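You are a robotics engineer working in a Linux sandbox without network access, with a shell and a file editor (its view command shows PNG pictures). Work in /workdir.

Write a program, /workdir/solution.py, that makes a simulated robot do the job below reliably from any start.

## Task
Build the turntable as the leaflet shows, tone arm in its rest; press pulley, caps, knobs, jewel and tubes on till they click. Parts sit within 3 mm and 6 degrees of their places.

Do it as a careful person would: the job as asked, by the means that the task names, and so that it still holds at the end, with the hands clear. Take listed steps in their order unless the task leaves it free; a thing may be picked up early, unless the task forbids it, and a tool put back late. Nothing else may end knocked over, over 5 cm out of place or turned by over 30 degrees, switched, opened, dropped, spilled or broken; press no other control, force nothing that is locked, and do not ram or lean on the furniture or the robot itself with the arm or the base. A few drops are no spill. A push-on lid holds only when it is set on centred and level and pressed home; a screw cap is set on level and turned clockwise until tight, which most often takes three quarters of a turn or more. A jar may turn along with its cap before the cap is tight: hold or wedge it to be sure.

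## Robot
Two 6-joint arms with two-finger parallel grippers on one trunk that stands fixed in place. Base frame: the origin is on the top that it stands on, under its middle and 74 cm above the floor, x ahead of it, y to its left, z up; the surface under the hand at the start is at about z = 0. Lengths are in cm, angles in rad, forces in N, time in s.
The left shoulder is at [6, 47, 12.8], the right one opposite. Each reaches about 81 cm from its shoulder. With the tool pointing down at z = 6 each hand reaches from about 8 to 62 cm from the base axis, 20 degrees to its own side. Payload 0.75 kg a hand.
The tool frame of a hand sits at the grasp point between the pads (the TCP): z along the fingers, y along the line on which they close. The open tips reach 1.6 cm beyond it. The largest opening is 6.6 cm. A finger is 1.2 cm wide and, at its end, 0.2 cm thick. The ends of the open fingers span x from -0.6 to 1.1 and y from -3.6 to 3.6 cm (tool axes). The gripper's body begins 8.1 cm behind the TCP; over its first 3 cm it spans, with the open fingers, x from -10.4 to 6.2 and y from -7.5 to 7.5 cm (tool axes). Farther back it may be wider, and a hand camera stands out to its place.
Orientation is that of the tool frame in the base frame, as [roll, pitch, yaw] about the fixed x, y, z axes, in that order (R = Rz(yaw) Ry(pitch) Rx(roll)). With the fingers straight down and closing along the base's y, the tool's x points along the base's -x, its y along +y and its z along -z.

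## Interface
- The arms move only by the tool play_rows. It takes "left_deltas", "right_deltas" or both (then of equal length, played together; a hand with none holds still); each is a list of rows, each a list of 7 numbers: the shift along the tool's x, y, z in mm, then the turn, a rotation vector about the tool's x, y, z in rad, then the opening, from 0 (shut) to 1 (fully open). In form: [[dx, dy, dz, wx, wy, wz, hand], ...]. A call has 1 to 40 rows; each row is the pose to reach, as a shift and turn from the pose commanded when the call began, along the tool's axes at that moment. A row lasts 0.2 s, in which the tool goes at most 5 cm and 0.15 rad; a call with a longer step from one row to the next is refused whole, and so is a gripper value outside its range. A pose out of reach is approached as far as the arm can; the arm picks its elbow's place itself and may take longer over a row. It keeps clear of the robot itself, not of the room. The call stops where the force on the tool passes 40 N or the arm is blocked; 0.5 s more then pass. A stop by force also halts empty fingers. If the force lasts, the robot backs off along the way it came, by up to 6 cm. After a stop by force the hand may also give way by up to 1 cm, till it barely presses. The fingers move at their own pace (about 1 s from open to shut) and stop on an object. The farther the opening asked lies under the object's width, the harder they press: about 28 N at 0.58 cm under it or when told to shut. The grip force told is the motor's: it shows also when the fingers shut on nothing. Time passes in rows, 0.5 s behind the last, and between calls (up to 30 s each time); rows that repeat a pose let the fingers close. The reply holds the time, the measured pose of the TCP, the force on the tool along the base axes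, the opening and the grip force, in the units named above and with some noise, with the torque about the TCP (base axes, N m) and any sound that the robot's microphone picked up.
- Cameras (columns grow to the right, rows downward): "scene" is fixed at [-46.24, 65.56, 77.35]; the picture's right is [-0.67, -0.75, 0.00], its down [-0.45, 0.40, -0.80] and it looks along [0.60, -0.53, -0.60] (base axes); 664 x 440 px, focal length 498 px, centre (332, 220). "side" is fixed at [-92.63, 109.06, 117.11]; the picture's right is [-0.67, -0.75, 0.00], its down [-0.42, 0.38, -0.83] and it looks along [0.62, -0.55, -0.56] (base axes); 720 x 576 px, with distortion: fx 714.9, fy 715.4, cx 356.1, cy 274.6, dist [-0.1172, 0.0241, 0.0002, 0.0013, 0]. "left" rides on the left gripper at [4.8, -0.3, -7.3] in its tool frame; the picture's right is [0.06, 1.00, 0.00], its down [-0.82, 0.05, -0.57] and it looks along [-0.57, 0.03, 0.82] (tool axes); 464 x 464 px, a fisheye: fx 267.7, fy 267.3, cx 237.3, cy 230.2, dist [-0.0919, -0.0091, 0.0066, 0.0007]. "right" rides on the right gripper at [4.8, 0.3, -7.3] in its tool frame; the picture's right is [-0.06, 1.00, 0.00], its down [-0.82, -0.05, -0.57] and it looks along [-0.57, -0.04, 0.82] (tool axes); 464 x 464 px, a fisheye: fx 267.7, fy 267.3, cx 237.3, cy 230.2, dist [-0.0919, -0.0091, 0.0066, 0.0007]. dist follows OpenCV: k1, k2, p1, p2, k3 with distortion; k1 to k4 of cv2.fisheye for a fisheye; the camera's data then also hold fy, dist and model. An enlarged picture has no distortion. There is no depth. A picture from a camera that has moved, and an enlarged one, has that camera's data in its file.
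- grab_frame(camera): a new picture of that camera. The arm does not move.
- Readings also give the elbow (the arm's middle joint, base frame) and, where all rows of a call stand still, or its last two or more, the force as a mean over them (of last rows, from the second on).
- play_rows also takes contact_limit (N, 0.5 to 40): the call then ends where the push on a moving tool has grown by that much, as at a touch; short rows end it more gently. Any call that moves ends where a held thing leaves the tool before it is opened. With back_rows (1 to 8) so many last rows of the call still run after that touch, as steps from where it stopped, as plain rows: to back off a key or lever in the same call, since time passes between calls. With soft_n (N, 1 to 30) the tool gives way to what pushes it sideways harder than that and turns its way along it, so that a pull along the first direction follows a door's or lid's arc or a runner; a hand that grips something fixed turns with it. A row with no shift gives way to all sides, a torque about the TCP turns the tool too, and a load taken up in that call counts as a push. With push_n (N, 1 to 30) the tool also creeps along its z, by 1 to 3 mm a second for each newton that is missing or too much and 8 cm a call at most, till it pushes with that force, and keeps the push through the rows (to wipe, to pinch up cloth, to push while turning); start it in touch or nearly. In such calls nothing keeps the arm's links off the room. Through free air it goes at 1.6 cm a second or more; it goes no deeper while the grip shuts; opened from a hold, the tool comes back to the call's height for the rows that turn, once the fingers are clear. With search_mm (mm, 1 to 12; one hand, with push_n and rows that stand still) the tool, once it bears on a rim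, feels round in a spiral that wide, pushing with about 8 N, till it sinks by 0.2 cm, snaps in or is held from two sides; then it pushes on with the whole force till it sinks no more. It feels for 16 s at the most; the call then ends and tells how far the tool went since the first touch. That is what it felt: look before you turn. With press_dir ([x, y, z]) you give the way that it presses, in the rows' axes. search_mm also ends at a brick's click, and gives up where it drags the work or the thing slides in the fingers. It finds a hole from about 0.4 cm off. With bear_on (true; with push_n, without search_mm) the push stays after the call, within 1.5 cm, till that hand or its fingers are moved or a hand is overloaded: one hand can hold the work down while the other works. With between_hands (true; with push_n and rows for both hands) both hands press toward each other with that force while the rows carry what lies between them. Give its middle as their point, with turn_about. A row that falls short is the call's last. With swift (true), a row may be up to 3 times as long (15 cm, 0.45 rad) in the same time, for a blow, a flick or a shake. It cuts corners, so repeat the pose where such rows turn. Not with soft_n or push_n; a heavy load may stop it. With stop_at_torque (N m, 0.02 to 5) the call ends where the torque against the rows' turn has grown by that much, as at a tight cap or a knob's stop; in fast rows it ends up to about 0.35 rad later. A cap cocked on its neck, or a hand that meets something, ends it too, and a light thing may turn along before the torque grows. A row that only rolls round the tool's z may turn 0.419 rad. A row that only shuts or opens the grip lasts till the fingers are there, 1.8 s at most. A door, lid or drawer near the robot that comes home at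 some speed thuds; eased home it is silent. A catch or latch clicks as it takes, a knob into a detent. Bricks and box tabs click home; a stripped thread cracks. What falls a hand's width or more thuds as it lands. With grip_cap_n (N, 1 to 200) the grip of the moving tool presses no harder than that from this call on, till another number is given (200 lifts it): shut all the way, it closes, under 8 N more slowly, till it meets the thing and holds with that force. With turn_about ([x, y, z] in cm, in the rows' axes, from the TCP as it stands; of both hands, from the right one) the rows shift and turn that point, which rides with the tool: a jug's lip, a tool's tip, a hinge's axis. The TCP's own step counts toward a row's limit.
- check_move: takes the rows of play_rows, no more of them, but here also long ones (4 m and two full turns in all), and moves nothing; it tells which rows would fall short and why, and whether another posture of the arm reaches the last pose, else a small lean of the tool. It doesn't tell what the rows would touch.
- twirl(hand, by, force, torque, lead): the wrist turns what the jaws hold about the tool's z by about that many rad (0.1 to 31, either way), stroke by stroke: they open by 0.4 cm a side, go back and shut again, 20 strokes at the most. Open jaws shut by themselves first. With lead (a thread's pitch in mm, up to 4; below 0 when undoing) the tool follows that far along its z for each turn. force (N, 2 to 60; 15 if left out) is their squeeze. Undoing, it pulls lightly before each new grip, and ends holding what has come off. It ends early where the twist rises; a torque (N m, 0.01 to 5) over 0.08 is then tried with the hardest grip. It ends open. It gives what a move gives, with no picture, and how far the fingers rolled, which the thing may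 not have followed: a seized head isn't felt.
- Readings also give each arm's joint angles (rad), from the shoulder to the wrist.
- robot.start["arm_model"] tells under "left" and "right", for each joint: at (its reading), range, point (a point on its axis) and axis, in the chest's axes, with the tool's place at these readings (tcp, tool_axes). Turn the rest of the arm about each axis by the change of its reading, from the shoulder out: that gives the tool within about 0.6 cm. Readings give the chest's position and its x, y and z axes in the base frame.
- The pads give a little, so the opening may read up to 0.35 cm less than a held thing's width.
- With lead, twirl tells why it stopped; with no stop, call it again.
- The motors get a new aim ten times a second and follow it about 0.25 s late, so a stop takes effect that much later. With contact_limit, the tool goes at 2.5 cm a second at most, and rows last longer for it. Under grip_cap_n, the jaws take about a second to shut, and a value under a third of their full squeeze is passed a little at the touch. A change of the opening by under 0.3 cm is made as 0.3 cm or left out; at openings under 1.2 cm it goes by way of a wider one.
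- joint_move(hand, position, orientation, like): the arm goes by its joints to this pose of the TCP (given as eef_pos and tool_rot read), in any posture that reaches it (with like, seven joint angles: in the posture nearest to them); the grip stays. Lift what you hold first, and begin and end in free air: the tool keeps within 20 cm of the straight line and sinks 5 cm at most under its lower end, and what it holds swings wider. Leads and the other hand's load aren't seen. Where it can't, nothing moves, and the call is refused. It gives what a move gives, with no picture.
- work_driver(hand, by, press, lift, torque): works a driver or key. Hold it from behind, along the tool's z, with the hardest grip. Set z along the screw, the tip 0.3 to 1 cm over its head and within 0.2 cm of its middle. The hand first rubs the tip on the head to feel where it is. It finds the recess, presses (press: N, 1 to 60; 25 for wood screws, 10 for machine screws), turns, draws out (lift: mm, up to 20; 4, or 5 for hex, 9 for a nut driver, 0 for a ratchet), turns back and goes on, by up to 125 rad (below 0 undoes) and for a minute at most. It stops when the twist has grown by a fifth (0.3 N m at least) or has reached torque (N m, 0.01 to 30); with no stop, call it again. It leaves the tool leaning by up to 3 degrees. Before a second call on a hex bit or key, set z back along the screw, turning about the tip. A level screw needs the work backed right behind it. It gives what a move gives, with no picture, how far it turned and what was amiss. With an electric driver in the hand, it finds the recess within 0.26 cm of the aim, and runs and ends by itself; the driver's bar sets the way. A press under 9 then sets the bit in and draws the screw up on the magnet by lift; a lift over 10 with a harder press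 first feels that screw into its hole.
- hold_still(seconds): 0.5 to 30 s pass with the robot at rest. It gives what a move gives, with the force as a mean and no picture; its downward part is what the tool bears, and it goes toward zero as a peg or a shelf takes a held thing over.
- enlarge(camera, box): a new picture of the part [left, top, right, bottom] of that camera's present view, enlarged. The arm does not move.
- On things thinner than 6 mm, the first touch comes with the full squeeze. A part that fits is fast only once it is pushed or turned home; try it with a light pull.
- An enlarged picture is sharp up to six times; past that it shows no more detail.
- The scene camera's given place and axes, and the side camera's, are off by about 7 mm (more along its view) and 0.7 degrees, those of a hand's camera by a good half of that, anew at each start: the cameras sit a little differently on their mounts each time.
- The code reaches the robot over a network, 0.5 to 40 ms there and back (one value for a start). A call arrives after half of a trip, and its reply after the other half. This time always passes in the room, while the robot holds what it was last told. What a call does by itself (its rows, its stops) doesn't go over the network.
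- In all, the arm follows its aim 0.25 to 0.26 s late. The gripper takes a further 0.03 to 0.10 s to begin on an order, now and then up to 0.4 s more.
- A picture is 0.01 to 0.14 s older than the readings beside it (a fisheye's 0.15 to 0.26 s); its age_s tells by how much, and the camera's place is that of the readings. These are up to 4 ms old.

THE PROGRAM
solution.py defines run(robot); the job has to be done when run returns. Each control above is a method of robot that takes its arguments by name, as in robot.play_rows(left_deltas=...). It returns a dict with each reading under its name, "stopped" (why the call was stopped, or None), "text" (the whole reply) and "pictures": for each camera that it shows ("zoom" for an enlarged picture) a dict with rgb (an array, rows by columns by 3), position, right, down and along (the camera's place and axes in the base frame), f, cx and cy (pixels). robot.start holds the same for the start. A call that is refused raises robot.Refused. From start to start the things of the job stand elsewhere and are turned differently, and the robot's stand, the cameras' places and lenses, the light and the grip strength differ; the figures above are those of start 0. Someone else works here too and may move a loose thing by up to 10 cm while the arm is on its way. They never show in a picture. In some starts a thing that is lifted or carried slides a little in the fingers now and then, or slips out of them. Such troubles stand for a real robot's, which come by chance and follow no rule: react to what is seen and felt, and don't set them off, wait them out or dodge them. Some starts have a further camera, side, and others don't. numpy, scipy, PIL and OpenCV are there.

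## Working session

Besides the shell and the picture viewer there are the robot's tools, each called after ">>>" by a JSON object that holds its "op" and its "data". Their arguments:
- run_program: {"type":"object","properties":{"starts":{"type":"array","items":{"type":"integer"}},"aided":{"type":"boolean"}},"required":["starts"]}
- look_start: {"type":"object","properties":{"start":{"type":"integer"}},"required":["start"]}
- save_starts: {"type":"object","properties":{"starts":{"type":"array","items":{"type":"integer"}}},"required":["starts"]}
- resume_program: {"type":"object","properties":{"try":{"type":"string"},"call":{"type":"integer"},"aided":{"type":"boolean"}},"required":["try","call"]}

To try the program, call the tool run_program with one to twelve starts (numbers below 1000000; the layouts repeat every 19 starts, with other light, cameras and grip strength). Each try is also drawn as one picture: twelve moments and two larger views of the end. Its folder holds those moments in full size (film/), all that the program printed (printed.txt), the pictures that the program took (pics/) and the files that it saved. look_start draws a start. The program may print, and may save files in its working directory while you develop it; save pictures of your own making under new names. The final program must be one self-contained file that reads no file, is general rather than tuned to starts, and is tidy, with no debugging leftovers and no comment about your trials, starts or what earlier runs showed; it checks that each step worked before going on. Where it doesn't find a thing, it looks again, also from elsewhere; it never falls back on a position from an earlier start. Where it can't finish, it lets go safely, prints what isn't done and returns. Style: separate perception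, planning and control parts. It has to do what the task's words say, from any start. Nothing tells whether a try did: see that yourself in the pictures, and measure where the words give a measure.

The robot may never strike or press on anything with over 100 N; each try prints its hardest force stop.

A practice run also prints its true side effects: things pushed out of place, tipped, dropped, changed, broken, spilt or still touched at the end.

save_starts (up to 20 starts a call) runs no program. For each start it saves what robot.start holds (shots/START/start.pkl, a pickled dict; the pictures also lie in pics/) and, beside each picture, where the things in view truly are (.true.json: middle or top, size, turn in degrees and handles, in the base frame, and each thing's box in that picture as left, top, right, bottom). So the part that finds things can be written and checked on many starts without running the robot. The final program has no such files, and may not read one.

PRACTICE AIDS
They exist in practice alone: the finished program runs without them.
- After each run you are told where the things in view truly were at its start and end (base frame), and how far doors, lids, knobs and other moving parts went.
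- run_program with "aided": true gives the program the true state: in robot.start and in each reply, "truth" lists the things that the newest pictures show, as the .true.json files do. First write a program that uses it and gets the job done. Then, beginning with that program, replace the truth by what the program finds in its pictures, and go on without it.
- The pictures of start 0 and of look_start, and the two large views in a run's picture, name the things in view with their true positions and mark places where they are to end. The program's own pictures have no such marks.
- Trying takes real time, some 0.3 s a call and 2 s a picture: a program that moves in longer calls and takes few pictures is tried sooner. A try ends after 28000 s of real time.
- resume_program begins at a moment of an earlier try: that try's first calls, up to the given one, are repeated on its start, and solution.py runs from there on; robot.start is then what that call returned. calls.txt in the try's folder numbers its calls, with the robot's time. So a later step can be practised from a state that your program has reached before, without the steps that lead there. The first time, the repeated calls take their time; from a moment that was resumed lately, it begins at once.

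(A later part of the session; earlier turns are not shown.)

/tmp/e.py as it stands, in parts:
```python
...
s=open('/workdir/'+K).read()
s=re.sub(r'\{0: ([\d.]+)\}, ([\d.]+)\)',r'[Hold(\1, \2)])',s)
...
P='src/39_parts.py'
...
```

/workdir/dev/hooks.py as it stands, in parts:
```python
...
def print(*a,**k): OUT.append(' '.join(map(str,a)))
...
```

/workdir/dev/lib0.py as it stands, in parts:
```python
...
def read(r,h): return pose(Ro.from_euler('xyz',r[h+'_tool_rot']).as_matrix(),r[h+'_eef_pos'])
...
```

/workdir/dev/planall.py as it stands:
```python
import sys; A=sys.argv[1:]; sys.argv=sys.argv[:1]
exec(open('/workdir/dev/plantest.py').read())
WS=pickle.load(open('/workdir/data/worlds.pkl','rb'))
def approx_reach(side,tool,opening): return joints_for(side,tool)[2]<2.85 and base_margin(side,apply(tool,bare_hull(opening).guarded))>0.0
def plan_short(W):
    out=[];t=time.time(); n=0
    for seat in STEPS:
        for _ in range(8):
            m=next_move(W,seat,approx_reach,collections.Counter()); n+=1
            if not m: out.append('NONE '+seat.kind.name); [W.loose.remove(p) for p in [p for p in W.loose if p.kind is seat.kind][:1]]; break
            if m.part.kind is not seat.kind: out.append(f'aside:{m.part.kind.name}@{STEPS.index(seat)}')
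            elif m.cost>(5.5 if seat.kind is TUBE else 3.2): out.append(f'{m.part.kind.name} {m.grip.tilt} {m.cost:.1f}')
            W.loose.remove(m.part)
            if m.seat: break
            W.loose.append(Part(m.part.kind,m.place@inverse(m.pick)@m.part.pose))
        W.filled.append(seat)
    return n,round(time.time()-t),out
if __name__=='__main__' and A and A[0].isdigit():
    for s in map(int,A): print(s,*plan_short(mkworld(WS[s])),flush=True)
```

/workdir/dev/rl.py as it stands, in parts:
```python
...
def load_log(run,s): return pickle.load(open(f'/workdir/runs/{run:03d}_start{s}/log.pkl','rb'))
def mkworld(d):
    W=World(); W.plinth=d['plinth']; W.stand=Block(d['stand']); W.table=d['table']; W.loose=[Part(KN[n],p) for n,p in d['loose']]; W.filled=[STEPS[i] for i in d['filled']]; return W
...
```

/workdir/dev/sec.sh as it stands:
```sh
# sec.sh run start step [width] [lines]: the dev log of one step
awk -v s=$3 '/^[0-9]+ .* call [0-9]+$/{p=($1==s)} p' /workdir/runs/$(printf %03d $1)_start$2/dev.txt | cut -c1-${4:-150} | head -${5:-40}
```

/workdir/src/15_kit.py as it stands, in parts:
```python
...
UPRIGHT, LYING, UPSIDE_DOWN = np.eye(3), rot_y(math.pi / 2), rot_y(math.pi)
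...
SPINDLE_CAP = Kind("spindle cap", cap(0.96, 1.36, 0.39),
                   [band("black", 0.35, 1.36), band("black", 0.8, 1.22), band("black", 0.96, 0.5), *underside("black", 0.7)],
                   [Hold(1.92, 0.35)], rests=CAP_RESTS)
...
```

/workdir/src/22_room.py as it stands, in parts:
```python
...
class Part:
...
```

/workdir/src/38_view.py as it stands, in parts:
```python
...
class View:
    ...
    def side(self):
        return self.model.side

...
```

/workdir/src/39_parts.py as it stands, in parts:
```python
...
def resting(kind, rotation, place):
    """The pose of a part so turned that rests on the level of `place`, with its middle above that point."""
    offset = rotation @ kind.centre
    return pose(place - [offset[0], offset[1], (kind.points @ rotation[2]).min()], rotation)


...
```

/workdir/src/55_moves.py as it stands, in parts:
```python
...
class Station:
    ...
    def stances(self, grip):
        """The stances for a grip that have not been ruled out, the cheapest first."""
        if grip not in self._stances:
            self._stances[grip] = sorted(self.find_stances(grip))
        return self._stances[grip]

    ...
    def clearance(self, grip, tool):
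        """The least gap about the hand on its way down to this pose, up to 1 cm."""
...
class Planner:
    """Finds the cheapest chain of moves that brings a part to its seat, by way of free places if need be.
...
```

```bash
cd /workdir && bash dev/sec.sh 43 50 1 120 60 | grep -vE "verdict [12]" | head -42; cat dev/at.py
```

```text
1 motor pulley call 132
 move  left 0 20 up seat [49.12, -1.15, 0.68] cost 2.47 cpu 0
 hover 0.71 [49.13, -1.13, 0.67]
  DROP row 7 of 19 [44.0, 9.0, 17.0]
   ! 142 insert  thud
motor pulley: the left hand does not hold the part; trying again
  hint motor pulley t90 [23.7, 25.3, 5.3]  e0.48 c0.38 g0.59=0.47 call 159
  hint motor pulley t90 [22.3, 10.1, 5.3]  e0.35 c0.35 g0.90=0.42 call 160
  hint motor pulley t90 [22.3, 8.8, 5.3]  e0.30 c0.33 g0.91=0.38 call 161
  hint motor pulley t90 [22.6, 25.1, 0.7]  e0.49 c0.50 g0.89=0.56 call 162
  hint motor pulley t90 [22.3, 7.3, 0.7]  e0.52 c0.50 g0.91=0.58 call 163
  verdict 3 thrust bearing t0 [22.8, 8.0, 0.6]  0.15 0.01 call 174
  verdict 3 thrust bearing t0 [22.8, 8.0, 0.6]  0.15 0.01 call 174
  verdict 3 motor pulley t90 [22.7, 25.1, 5.3]  0.41 0.05 call 188
  verdict 3 motor pulley t90 [22.7, 25.1, 5.3]  0.41 0.04 call 188
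  verdict 4 motor pulley t90 [22.7, 25.1, 5.3]  0.37 0.03 call 192
  verdict 5 motor pulley t90 [22.7, 25.1, 5.3]  0.38 0.03 call 196
 search search_tiles ['motor pulley'] -> [] calls 50
 search find_again ['motor pulley'] -> [] calls 52
 move  left 0 -50 ly seat [22.65, 25.06, 5.25] cost 4.28 cpu 37
 hover 0.24 [24.48, 25.34, 5.34]
 hover 0.14 [22.71, 24.98, 5.23]
 move  left 0 -58 ly seat [24.48, 25.34, 5.34] cost 4.3 cpu 2
 hover 0.24 [24.42, 26.02, 5.33]
 hover 0.22 [24.44, 25.29, 5.34]
  hint motor pulley t90 [22.4, 25.5, 5.3]  e0.37 c0.27 g0.75=0.39 call 207
  verdict 3 motor pulley t90 [22.3, 25.1, 5.3]  0.36 0.03 call 224
  verdict 3 motor pulley t90 [22.3, 25.1, 5.3]  0.36 0.03 call 224
  hint motor pulley t90 [22.3, 8.4, 5.3]  e0.36 c0.30 g0.88=0.41 call 236
  hint motor pulley t90 [22.4, 8.0, 0.7]  e0.23 c0.50 g0.86=0.37 call 237
  verdict 3 motor pulley t90 [22.3, 8.8, 5.4]  0.44 0.12 call 248
  verdict 3 motor pulley t90 [22.3, 8.8, 5.4]  0.44 0.12 call 248
 search search_tiles ['motor pulley'] -> [] calls 44
 search find_again ['motor pulley'] -> [] calls 47
 move  left 0 -50 ly seat [22.27, 8.84, 5.35] cost 4.11 cpu 35
 hover 0.27 [23.93, 8.79, 5.32]
 hover 0.09 [22.44, 8.85, 5.31]
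 move  left 0 -45 ly seat [23.93, 8.79, 5.32] cost 4.42 cpu 2
 hover 0.22 [24.24, 8.78, 5.35]
  hint motor pulley t90 [22.3, 23.9, 5.4]  e0.52 c0.28 g0.70=0.46 call 258
  hint motor pulley t90 [22.4, 8.6, 5.3]  e0.37 c0.38 g0.80=0.44 call 260
  hint motor pulley t90 [22.1, -2.0, 0.7]  e0.32 c0.50 g0.89=0.45 call 265
# at.py run start:first:last:x,y,z:r[:count] ... : crops of the pictures that show a point, one row each
import sys; A=sys.argv[1:]; sys.argv=sys.argv[:1]
exec(open('/workdir/dev/rl.py').read())
ims=[]; Ls={}; N=6
for a in A[1:]:
    s,n0,n1,p,r,*c=a.split(':'); s=int(s); p=np.array(eval(p),float); c=int(c[0]) if c else N
    if s not in Ls: Ls={s:load_log(int(A[0]),s)}
    good=[]
    for l in Ls[s]:
        if int(n0)<=l['n']<=int(n1) and l['what'] in('look','zoom'):
            d=l['view']; m=ArmModel(d['h'],d['nominal']); m.set(l['errors']); cam=tool_pose(d['h'],m.true_joints(d['q']))@m.camera
            pic=load_pic(l['zoom'] if l['what']=='zoom' else d['c']); loc=apply(inverse(cam),p)
            if pic.shows(loc,10) and not hidden_by(mkworld(l['world']).things()[:1],cam[:3,3],p[None])[0]: good.append((min(pic.scale(loc),50+1e-3*pic.scale(loc)),l))
    good=sorted(sorted(good,key=lambda g:-g[0])[:c],key=lambda g:g[1]['n'])
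    ims+=[crop(l,p,float(r),230,f"{s}:{l['n']} {l['what']}") for _,l in good]
sheet(ims,N)
```

```bash
cd /workdir && python3 dev/at.py 43 50:140:356:22.3,8.8,5:4:3 50:140:356:52.1,4.8,0.7:5:3 48:194:420:41.9,40.9,3:11:6 49:1072:1300:37.6,22.4,8:16:3 58:741:960:49.5,-12.5,0.7:3:3; bash dev/sec.sh 43 48 2 120 60 | grep -vE "verdict [12]" | head -24;  bash dev/sec.sh 43 49 14 120 60 | grep -vE "verdict [12]" | head -24
```

```text
2 idler wheel call 194
 move  left 0 0 up seat [32.56, 50.88, 0.51] cost 1.16 cpu 0
 hover 0.77 [32.57, 50.94, 0.48]
  DROP row 11 of 24 [40.0, 36.0, 13.0]
idler wheel: the left hand does not hold the part; trying again
  hint idler wheel t90 [45.9, 17.7, 6.3]  e0.50 c0.50 g0.49=0.50 call 209
  hint idler wheel t90 [35.0, 38.6, 4.1]  e0.29 c1.00 g0.48=0.46 call 214
  verdict 3 idler wheel t0 [36.7, 38.2, 2.8]  0.34 0.01 call 228
  verdict 3 idler wheel t0 [36.7, 38.2, 2.8]  0.34 0.01 call 228
 search search_tiles ['idler wheel'] -> ['idler wheel'] calls 34
  hint idler wheel t90 [30.4, 33.2, 4.1]  e0.43 c0.94 g0.30=0.51 call 272
  hint idler wheel t90 [32.0, 44.8, 4.1]  e0.37 c1.00 g0.33=0.49 call 273
  hint idler wheel t90 [38.7, 41.2, 4.2] TRUE27 e0.26 c0.67 g0.44=0.38 call 275
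  verdict 3 idler wheel t90 [31.6, 31.8, 4.1]  0.37 0.08 call 284
  verdict 3 idler wheel t90 [31.6, 31.8, 4.1]  0.37 0.08 call 284
  verdict 3 idler wheel t90 [33.8, 45.9, 4.1]  0.37 0.1 call 293
  verdict 3 idler wheel t90 [33.8, 45.9, 4.1]  0.37 0.1 call 293
  verdict 4 idler wheel t90 [32.8, 45.2, 4.1]  0.38 0.1 call 296
  verdict 5 idler wheel t90 [32.8, 45.2, 4.1]  0.4 0.08 call 299
 search search_tiles ['idler wheel'] -> [] calls 34
 search find_again ['idler wheel'] -> [] calls 97
 move  left 0 45 ly seat [32.81, 45.2, 4.1] cost 3.57 cpu 60
 hover 0.48 [32.87, 45.61, 4.01]
idler wheel: the left hand does not hold the part; trying again
14 platter call 1072
 move  left 0 0 up seat [32.03, 40.74, 1.82] cost 1.01 cpu 0
 hover 0.78 [32.06, 40.68, 1.78]
  DROP row 13 of 20 [35.0, 14.0, 19.0]
platter: the left hand does not hold the part; trying again
 search search_tiles ['platter'] -> ['platter'] calls 29
  hint arm rest t0 [41.4, 30.0, 2.9]  e0.24 c0.93 g0.44=0.41 call 1118
 search search_tiles ['platter'] -> ['platter'] calls 47
  hint arm rest t0 [44.4, 26.8, 2.9]  e0.20 c0.86 g0.54=0.38 call 1192
 search search_tiles ['platter'] -> ['platter'] calls 44
  DEFEAT dev call cap
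Stopped: dev call cap.
Not done: knob, platter, spindle cap, arm rest, arm pillar, tone arm, counterweight
```

View /tmp/a.png

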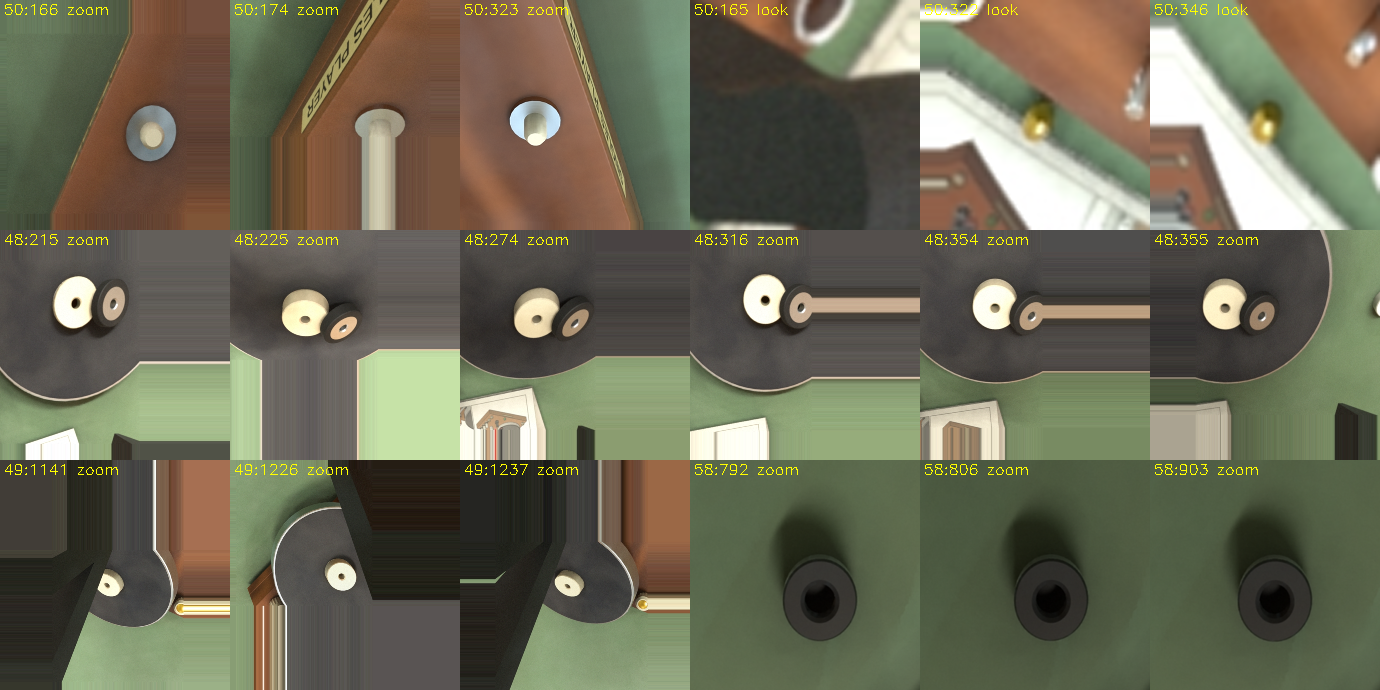

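```bash
cd /workdir && cat > dev/vs.py <<'E'
import glob,re,sys,numpy as np
T=[];F=[]
for f in sorted(glob.glob(f'/workdir/runs/{int(sys.argv[1]):03d}_start*/dev.txt')):
    L=open(f).read().split('\n')
    for i,l in enumerate(L):
        m=re.match(r'  verdict (\d) (.*) t(\d+) (\[.*\]) (\S*) (\S+) (\S+) call (\d+)',l)
        if m and not re.match(r'  verdict [2-5]',L[i+1]) and float(m[6])>0.37:
            (T if m[5] or m[2] in('tube','knob') else F).append((float(m[6]),m[2],m[3],f.split('start')[1][:2],m[8],m[4].replace(' ','')))
print(len(T),len(F)); print('T',*[' '.join(map(str,t)) for t in sorted(T)[:20]],sep='; '); print('F',*[' '.join(map(str,t)) for t in sorted(F)[::-1][:26]],sep='; ')
E
python3 dev/vs.py 43; bash dev/sec.sh 43 58 19 130 90 | grep -vE "verdict|hint|search" | head -24; bash dev/sec.sh 43 58 18 130 90 | grep -vE "verdict|hint|search" | tail -7
```

```text
151 20
T; 0.38 knob 135 49 734 [30.3,40.4,3.7]; 0.38 knob 135 49 780 [47.3,42.2,3.8]; 0.39 arm rest 91 54 968 [36.8,-20.1,2.5]; 0.39 knob 135 49 850 [30.6,41.6,3.7]; 0.39 knob 135 49 908 [31.1,40.9,3.6]; 0.44 spindle cap 0 58 903 [49.6,-12.0,0.7]; 0.46 motor pulley 90 48 141 [27.4,-10.7,1.1]; 0.46 platter 0 48 1103 [39.5,37.7,1.8]; 0.47 arm rest 101 51 805 [36.4,-25.7,0.9]; 0.52 tone arm 90 50 1252 [25.7,2.3,5.6]; 0.53 platter 0 48 1074 [39.5,37.7,1.8]; 0.54 counterweight 0 51 920 [39.6,-2.0,0.8]; 0.55 idler cap 90 55 352 [24.5,-4.0,5.3]; 0.56 knob 0 58 1144 [27.1,-15.8,5.6]; 0.56 lamp jewel 90 54 461 [19.7,-29.0,0.8]; 0.56 lamp jewel 90 55 393 [46.0,-31.1,0.8]; 0.57 arm pillar 90 55 929 [19.8,-36.8,1.3]; 0.57 arm rest 0 48 59 [19.7,3.8,2.9]; 0.57 tone arm 0 49 86 [33.1,-11.8,1.5]; 0.57 tube 90 48 794 [55.7,-30.3,1.0]
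F; 0.76 thrust bearing 0 55 254 [27.7,56.5,0.7]; 0.68 tone arm 0 58 1084 [30.7,-27.6,1.5]; 0.61 counterweight 0 58 1173 [5.2,-7.4,0.7]; 0.61 arm pillar 90 58 1049 [43.7,-33.4,1.3]; 0.55 spindle cap 180 58 761 [49.2,-12.3,0.8]; 0.55 arm rest 0 58 1010 [55.2,-29.7,2.9]; 0.51 spindle cap 180 58 771 [48.9,-12.3,0.7]; 0.51 counterweight 0 58 1252 [40.1,-9.0,5.3]; 0.47 spindle cap 180 58 792 [48.9,-12.3,0.7]; 0.45 spindle cap 0 58 812 [49.0,-12.5,0.7]; 0.45 motor pulley 90 50 289 [22.3,8.9,5.3]; 0.44 spindle cap 0 58 1004 [49.5,-11.8,0.7]; 0.44 motor pulley 90 50 385 [21.9,8.4,5.5]; 0.44 motor pulley 90 50 248 [22.3,8.8,5.4]; 0.43 motor pulley 90 50 327 [22.0,8.5,5.5]; 0.42 motor pulley 90 50 354 [22.2,7.8,5.4]; 0.4 idler wheel 90 48 299 [32.8,45.2,4.1]; 0.39 motor pulley 90 50 537 [21.9,7.7,5.4]; 0.38 motor pulley 90 50 572 [22.5,9.1,5.3]; 0.38 motor pulley 90 50 196 [22.7,25.1,5.3]
19 counterweight call 1104
 move  right 0 0 up seat [8.44, -15.8, 0.61] cost 1.07 cpu 0
 hover 0.68 [8.45, -15.97, 0.59]
  DROP row 12 of 23 [28.0, -7.0, 18.0]
counterweight: the right hand does not hold the part; trying again
 move  right 0 12 up seat [5.23, -7.4, 0.7] cost 1.28 cpu 15
 hover 0.58 [5.37, -7.66, 0.55]
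 held 0.54 [0.02, 0.01, 0.11] [0.0, 1.0, -0.0]
 down [-0.02, 0.02, 1.99] [1.04, -0.04] [0.23, -0.19]
 press 1,0,3 (23,-19,-4)  1,1,2 (-7,-34,-83)  0,0,-1 (-18,-28,-85)  
 after 0.07 0.0 NONE
 after 0.02 0.0 NONE
 after 0.02 0.01 NONE
 after 0.04 0.04 NONE
counterweight: it is not in its place; trying again
 move  right 0 -12 up seat [40.11, -9.0, 5.27] cost 1.3 cpu 29
 hover 0.5 [40.23, -9.14, 5.24]
 held 0.46 [0.06, -0.0, -0.05] [0.0, 0.0, 0.0]
 down [0.02, 0.02, 2.08] [0.74, -0.07] [-0.03, -0.0]
 press 10,9,0 (-3,0,-7)  0,0,0 (3,-41,-91)  1,0,-1 (-6,-52,-89)  
 after 0.07 0.03 NONE
 after 0.03 0.0 NONE
 after 0.02 0.01 NONE
 after 0.04 0.01 NONE
tone arm: the right hand does not hold the part; trying again
 move  right -90 0 up seat [30.75, -27.63, 1.52] cost 1.28 cpu 11
 hover 0.67 [30.67, -27.85, 1.63]
 held 0.55 [-0.02, 0.0, 0.03] [0.0, -1.0, -0.0]
 down [-0.15, -0.1, 1.95] [1.39, 0.2] [0.04, 0.03]
 press 0,0,2 (4,3,20)  1,1,4 (-3,-3,-10)  2,3,1 (-4,-1,-10)  
 after 0.55 0.07 [0.0, -0.01, -0.06] [0.0, 1.0, -0.0]
```

```bash
cd /workdir && python3 dev/at.py 43 58:1095:1104:33,-8.6,10:12:1 58:1105:1135:33,-8.6,10:12:2 58:1176:1200:38,-8.6,10:8:3; python3 - <<'E'
import cv2,glob,numpy as np
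f=sorted(glob.glob('/workdir/runs/043_start58/film/*'))
a=cv2.imread('/tmp/a.png'); b=cv2.imread('/workdir/runs/043_start58/film.png')[600:]
cv2.imwrite('/tmp/a.png',np.vstack([a,np.pad(b,((0,0),(0,100),(0,0)))]))
E
```

```text
(no output)
```

View /tmp/a.png

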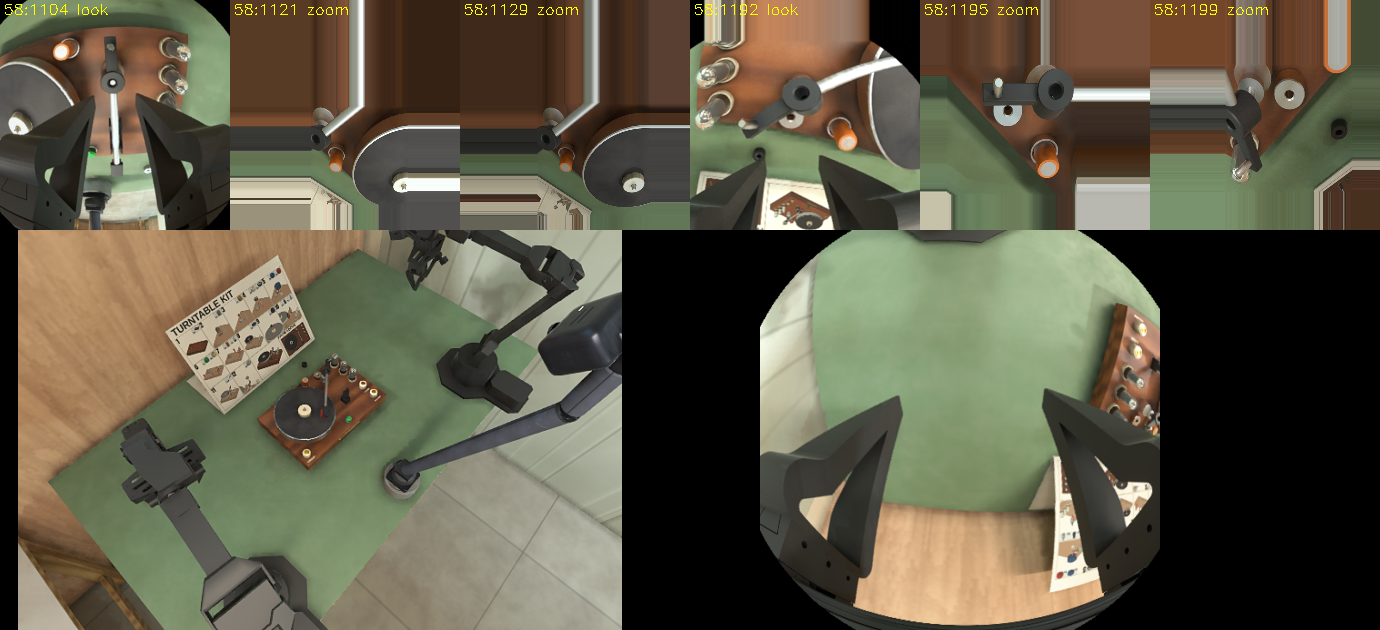

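```bash
cd /workdir && for k in 7 8 9; do bash dev/sec.sh 43 49 $k 120 90 | grep -vE "verdict [1]|held|press|down" | head -14; done; cat > /tmp/t8.py <<'E'
exec(open('/workdir/dev/planall.py').read())
L=load_log(43,49)
for l in L:
    if l['what']=='step' and l['step'] in(0,7,8,9): print(l['step'],[p[:3,3].round(1).tolist() for n,p in l['world']['loose'] if n=='knob'])
L=load_log(43,58); l=[l for l in L if l['n']<=761][-1]; W=mkworld(l['world']); p=Part(SPINDLE_CAP,resting(SPINDLE_CAP,UPSIDE_DOWN,np.array([49.2,-12.3,0])),True); W.loose.append(p)
print(W.stand.corners[[0,4]])
for pose_ in(p.pose,resting(SPINDLE_CAP,UPRIGHT,np.array([49.2,-12.3,0]))):
  p.pose=pose_; P=Planner(W,p,approx_reach,collections.Counter())
  for g in P.grips:
    if S:=P.start.stances(g): print(g.side[0],g.tilt,len(S),round(max(P.start.clearance(g,s.tool) for s in S),2),end=' | ')
  print()
E
python3 /tmp/t8.py
```

```text
7 knob call 401
 move  left 0 -12 up seat [8.82, -4.92, 0.85] cost 1.25 cpu 2
 hover 0.65 [8.39, -4.98, 0.97]
  DROP row 6 of 20 [18.0, 1.0, 13.0]
   ! 413 insert  thud
knob: the left hand does not hold the part; trying again
  hint knob t0 [13.5, -12.3, 0.9] TRUE0 e0.59 c0.89 g0.53=0.65 call 419
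  verdict 2 knob t0 [13.7, -12.3, 0.8] TRUE0 0.74 0.21 call 426
 search find_again ['knob'] -> [] calls 11
 move  right 0 0 up relay [47.19, -36.97, 0.89] cost 2.03 cpu 8
 hover 0.68 [47.4, -36.75, 0.83]
 move  left 0 0 up seat [25.01, -0.02, 5.49] cost 1.01 cpu 0
 hover 0.7 [25.09, 0.09, 5.51]
8 knob call 461
 move  right 0 0 up seat [20.37, -30.6, 0.81] cost 1.03 cpu 0
 hover 0.73 [20.6, -30.65, 0.89]
  DROP row 6 of 18 [25.0, -22.0, 13.0]
   ! 469 insert  thud
knob: the right hand does not hold the part; trying again
  hint knob t90 [22.7, -4.7, 5.7]  e0.36 c0.38 g0.78=0.43 call 479
  verdict 2 knob t90 [22.6, -4.4, 5.8]  0.38 0.05 call 491
  verdict 3 knob t90 [22.6, -4.4, 5.8]  0.37 0.08 call 495
  verdict 3 knob t90 [22.6, -4.4, 5.8]  0.37 0.08 call 495
 search search_tiles ['knob'] -> ['knob'] calls 23
  hint knob t135 [41.8, -6.7, 5.8]  e0.49 c0.50 g0.45=0.49 call 530
  verdict 2 knob t135 [41.4, -7.0, 5.9]  0.3 0.04 call 541
  verdict 3 knob t135 [41.4, -7.0, 5.9]  0.27 0.03 call 544
9 knob call 632
 move platter left 0 0 up relay [45.35, 43.32, 1.84] cost 2.03 cpu 1
 hover 0.82 [45.38, 43.64, 1.69]
  DROP row 5 of 18 [41.0, 41.0, 14.0]
knob: the left hand does not hold the part; trying again
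  hint platter t0 [44.6, 43.9, 1.6] TRUE0 e0.82 c0.98 g0.80=0.86 call 644
  verdict 2 platter t0 [44.5, 43.8, 1.8] TRUE0 0.8 0.8 call 650
 search find_again ['platter'] -> [] calls 9
 move  left 0 58 ly seat [45.95, 44.06, 3.61] cost 5.25 cpu 3
 hover 0.31 [45.16, 44.65, 3.64]
 hover 0.22 [45.82, 44.01, 3.61]
 move platter left 0 -12 up relay [44.51, 43.79, 1.81] cost 2.43 cpu 1
 hover 0.82 [44.51, 43.8, 1.64]
 move  left 0 45 ly seat [45.16, 44.65, 3.64] cost 3.54 cpu 0
0 [[20.4, -30.6, -0.1], [47.2, -37.0, -0.0], [8.8, -4.9, -0.0]]
7 [[20.4, -30.6, -0.1], [47.2, -37.0, -0.0], [8.8, -4.9, -0.0]]
8 [[20.4, -30.6, -0.1], [13.7, -12.3, -0.0]]
9 [[45.1, 43.7, 3.6]]
[[ 53.63  -22.697   0.   ]
 [ 54.37   19.697   0.   ]]
l 125 4 -2.46 | r 125 12 -2.46 | l -125 4 -1.55 | r -125 12 -0.85 | l 135 3 -1.18 | r 135 12 -0.85 | l -135 3 -0.91 | r -135 12 -0.85 | r 145 14 -0.85 | r -145 14 0.12 | r 165 16 0.59 | r -165 18 0.59 | r 180 22 0.71 | r -180 22 0.71 | 
r 0 22 0.65 | r 12 22 0.55 | r -12 18 0.55 | r 20 16 0.49 | r -20 14 0.49 | r 30 14 0.35 | r -30 14 -0.56 | r 40 13 -0.04 | l -40 1 -2.9 | r -40 13 -0.85 | 
```

```bash
cd /workdir && wc -l src/* && cat src/70_scout.py
```

```text
    14 src/00_head.py
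   282 src/10_geometry.py
   271 src/15_kit.py
    75 src/18_arm.py
    28 src/20_hand.py
   164 src/22_room.py
   192 src/30_picture.py
    90 src/35_calibration.py
   200 src/38_view.py
   300 src/39_parts.py
   222 src/50_routes.py
   309 src/55_moves.py
   164 src/60_control.py
    93 src/65_rig.py
   204 src/70_scout.py
   270 src/80_fitter.py
    16 src/90_run.py
  2894 total
# =============================================================================
# Control: looking round
# =============================================================================

def believable(fit):
    return fit.support > 0.36 and fit.count > 150


class Scout:
    """Moves the cameras about to find the plinth, calibrate the arms and find the parts."""

    def __init__(self, rig):
        self.rig, self.world = rig, rig.world
        self.calibration = Calibration(rig.models)
        self.last_view = {}
        self.hints = []      # sightings that need a closer look

    def look_from(self, side, q):
        """The view from these joint angles, or None if the arm does not get there."""
        if self.rig.arms[side].load is None:
            self.rig.arms[side].jaws = 1.0
        try:
            self.rig.travel(side, q)
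        except Trouble as trouble:
            print(f"A viewpoint is left out: {trouble}")
            return None
        view = self.last_view[side] = self.rig.look(side)
        return view

    def find_plinth(self):
        """Looks over the middle of the table till the plinth shows. Returns that view and the fit."""
        for (x, y), side in itertools.product(((27, 0), (24, 12), (24, -12), (38, 0), (30, 25), (30, -25)), SIDES):
            options = viewpoints(self.rig.obstacles(side), self.rig.models[side].camera, np.array([x, y, DECK_HEIGHT]),
                                 (40.0,), (0.4, 0.6, 0.2, 0.8), (0,))
            view = next(filter(None, (self.look_from(side, q) for q in options)), None)
            if view and believable(fit := discover_plinth(view, self.world.turntable(), self.world.plinth)):
                self.world.note_plinth(on_table(view.camera @ fit.pose))
                return view, fit
        raise Defeat("the plinth is not to be found")

    def calibrate(self):
        """Looks at the plinth in several postures of each arm, and maps the table from the same views."""
        view, fit = self.find_plinth()
        views = [view]
        self.learn(view, fit)
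        for side in sorted(SIDES, key=lambda side: side != view.side):
            good = 0
            for view in filter(None, (self.look_from(side, q) for q in self.postures_to_calibrate(side))):
                views.append(view)
                if not good:
                    self.calibration.add_fingers(side, sight_fingers(view, [view.picture]))
                fit = sight_plinth(view, PLINTH, self.world.plinth, 2.0 if good > 1 else 6.0)
                if believable(fit):
                    self.learn(view, fit)
                    good += 1
                if good == 5:
                    break
            if good < 3:
                raise Defeat(f"the {side} camera does not make out the plinth")
        map_table(self.world, views)
        return views

    def learn(self, view, fit):
        self.calibration.add_plinth(view.side, view.read, fit)
        self.world.plinth = self.calibration.solve(self.world.plinth)

    def postures_to_calibrate(self, side):
        """Joint angles that show the plinth, each as unlike those before as can be."""
        options = viewpoints(self.rig.obstacles(side), self.rig.models[side].camera, self.world.plinth[:3, 3],
                             (26.0, 36.0), (0.0, 0.2, 0.4, 0.6, 0.8), (0, 75, -75, 150, -150))
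        options = sorted(options, key=lambda q: abs(q[5]) + q[1])
        return [options[i] for i in spread_out([q * [2, 2, 2, 1, 2, 0.6] for q in options], 9)]

    def search(self, wanted, ways, coverage, looks, views=None):
        """Looks over the table till no part of the wanted kinds is missing. Returns whether that came about.
        `ways` gives the postures to expect. If earlier `views` are given, the table is mapped further, too."""
        rig = self.rig
        for _ in range(looks):
            choice = coverage.best_view(self.last_view, {side: rig.obstacles(side) for side in SIDES},
                                        {side: rig.scenery(side) for side in SIDES})
            if view := choice and self.look_from(*choice):
                unknown = self.examine(view, ways)
                coverage.strike(view, self.in_view(view), unknown)
                if views is not None:
                    views.append(view)
                    map_table(self.world, views)
                self.follow_hints()
            if not set(wanted) & set(self.world.missing()):
                return True
        return False

    def survey(self):
        """Calibrates the arms and finds the parts of the kit."""
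        views, coverage = self.calibrate(), Coverage(self.world)
        if not self.search(KINDS, as_packed, coverage, 8, views):
            self.search(KINDS, as_fallen, coverage, 16, views)

    def find_again(self, kind, about):
        """Looks for a part that was last known near `about`: nearby first, then on the turntable, then everywhere.
        If that is in vain, all is gone over again in case the part leans on something."""
        first_looks = 1 if self.world.beyond_deck(about) < 0.0 else 2
        for ways in (as_fallen, as_propped):
            nearby = Coverage(self.world, about)
            for stage, (coverage, looks) in enumerate([(nearby, first_looks), (nearby, 8), (Coverage(self.world), 16)]):
                if self.search([kind], ways, coverage, looks) or self.search_tiles(kind, ways, about, stage):
                    return
        self.world.missed = []

    def views_of(self, point, distance, first=0):
        """Yields views of a point from above, each from another side than those before."""
        rig, things, options = self.rig, self.world.things(), []
        for further in (0.0, 7.0, 14.0, 21.0):
            if len(options) < 4:
                options += [(side, q) for side in SIDES for q in viewpoints(
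                    rig.obstacles(side), rig.models[side].camera, point, (distance + further,), (0.0, 0.3, 0.6), (0, 90, -90))]
        options.sort(key=lambda option: posture_cost(option[1]) + (option[0] != rig.working))
        eyes = [(tool_pose(side, q) @ rig.models[side].camera)[:3, 3] for side, q in options]
        clear = [i for i, eye in enumerate(eyes) if not hidden_by(things, eye, point[None])[0]]
        if len(clear) > 5:
            options, eyes = [options[i] for i in clear], [eyes[i] for i in clear]
        return filter(None, (self.look_from(*options[i]) for i in spread_out(eyes, 5)[first:]))

    def close_looks(self, part):
        """Yields views of a part's place from up to five sides, each with an enlarged picture of it."""
        for view in self.views_of(part.centre, 19.0 + 0.7 * part.kind.extent):
            yield view, self.rig.zoom(view, part.centre, part.kind.extent + 2.0)

    def follow_hints(self):
        """Looks closely wherever a missing part has been glimpsed."""
        for hint in best_first(self.hints):
            if hint.part.kind in self.world.missing() and self.world.has_room_for(hint.part):
                self.inspect(hint.part)
        self.hints = []

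    def inspect(self, glimpsed):
        """Looks at a thing from several sides, and enters the part on which the views agree."""
        inquiry, part, score = Inquiry(self.world, glimpsed), None, 0.0
        for count, (view, picture) in enumerate(self.close_looks(glimpsed), 1):
            inquiry.add(Closeup(view, picture, self.in_view(view)))
            part, score, lead = inquiry.verdict()
            if count == 3 and score < SURE:
                inquiry.allow_for_props()
                part, score, lead = inquiry.verdict()
            too_low, enough = ((FAINT, 1.0), (0.0, SURE), (LIKELY, RECOGNISED))[min(count, 3) - 1]
            if score < too_low or (score > enough and lead > 0.05):
                break
        if score > LIKELY:
            self.world.take_note(part)

    def search_tiles(self, kind, ways, about, stage):
        """Goes over the turntable piece by piece, from another side at each stage, and at first only near `about`.
        Returns whether the part is found."""
        tiles = self.world.tiles()
        if stage == 0:
            tiles = tiles[np.linalg.norm((tiles - about)[:, :2], axis=1) < 20.0]
        while len(tiles):
            first = tiles[np.argmin(np.linalg.norm(tiles - about, axis=1))]
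            near = np.linalg.norm(tiles - first, axis=1) < 13.0
            group, tiles = tiles[near], tiles[~near]
            if view := next(self.views_of(group.mean(0), 30.0, stage), None):
                for tile in group:
                    closeup = Closeup(view, self.rig.zoom(view, tile, 5.0 + kind.extent), self.in_view(view))
                    self.believe(closeup.recognise(ways([kind]), tile, 5.0, tile[2]), [kind])
                self.follow_hints()
            if kind not in self.world.missing():
                return True
        return False

    def in_view(self, view, without=None):
        return self.rig.scenery(view.side, without) + arm_links(view.side, view.model.true_joints(view.read))[:2]

    def examine(self, view, ways):
        """Enlarges what the view shows besides the known things. Returns the spots that remain unknown."""
        for part in absent_parts(view, self.world, lambda part: self.in_view(view, part)):
            self.world.loose.remove(part)
        unknown = []
        while True:
            spots = [spot for spot in unexplained_spots(view, self.world, self.in_view(view))
                     if all(np.linalg.norm(spot.point - other.point) > 1.0 for other in unknown)]
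            worthwhile = [spot for spot in spots if unit(view.camera[:3, 3] - spot.point)[2] > 0.72]
            if not worthwhile or not self.world.missing():
                return unknown + spots
            spot = min(worthwhile, key=lambda spot: (not spot.whole, np.linalg.norm(spot.point - view.camera[:3, 3])))
            if not self.identify(view, spot, ways):
                unknown.append(spot)

    def identify(self, view, spot, ways):
        closeup = Closeup(view, self.rig.zoom(view, spot.point, spot.radius + 2.5), self.in_view(view))
        kinds = [kind for kind in KINDS if kind.extent < 2.2 * spot.radius + (1.0 if spot.whole else 2.5)]
        fallen = [kind for kind in kinds if ways is not as_packed and kind in self.world.missing()]
        groups = ways(fallen), as_packed(kind for kind in kinds if kind not in fallen)
        reach = min(spot.radius + 1.0, 5.0)
        return self.believe([each for group in groups for each in closeup.recognise(group, spot.point, reach, 0.0)], fallen)

    def believe(self, sightings, fallen):
        """Enters the best sighting if it is sure and not of a part that may have fallen; else it may become a hint.
        Returns whether that told anything new."""
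        best = next((each for each in best_first(sightings) if each.score > LIKELY and self.world.has_room_for(each.part)), None)
        if best is None:
            return False
        if best.score > SURE and best.part.kind not in fallen:
            return self.world.take_note(best.part)
        self.hints.append(best)
        return False
```

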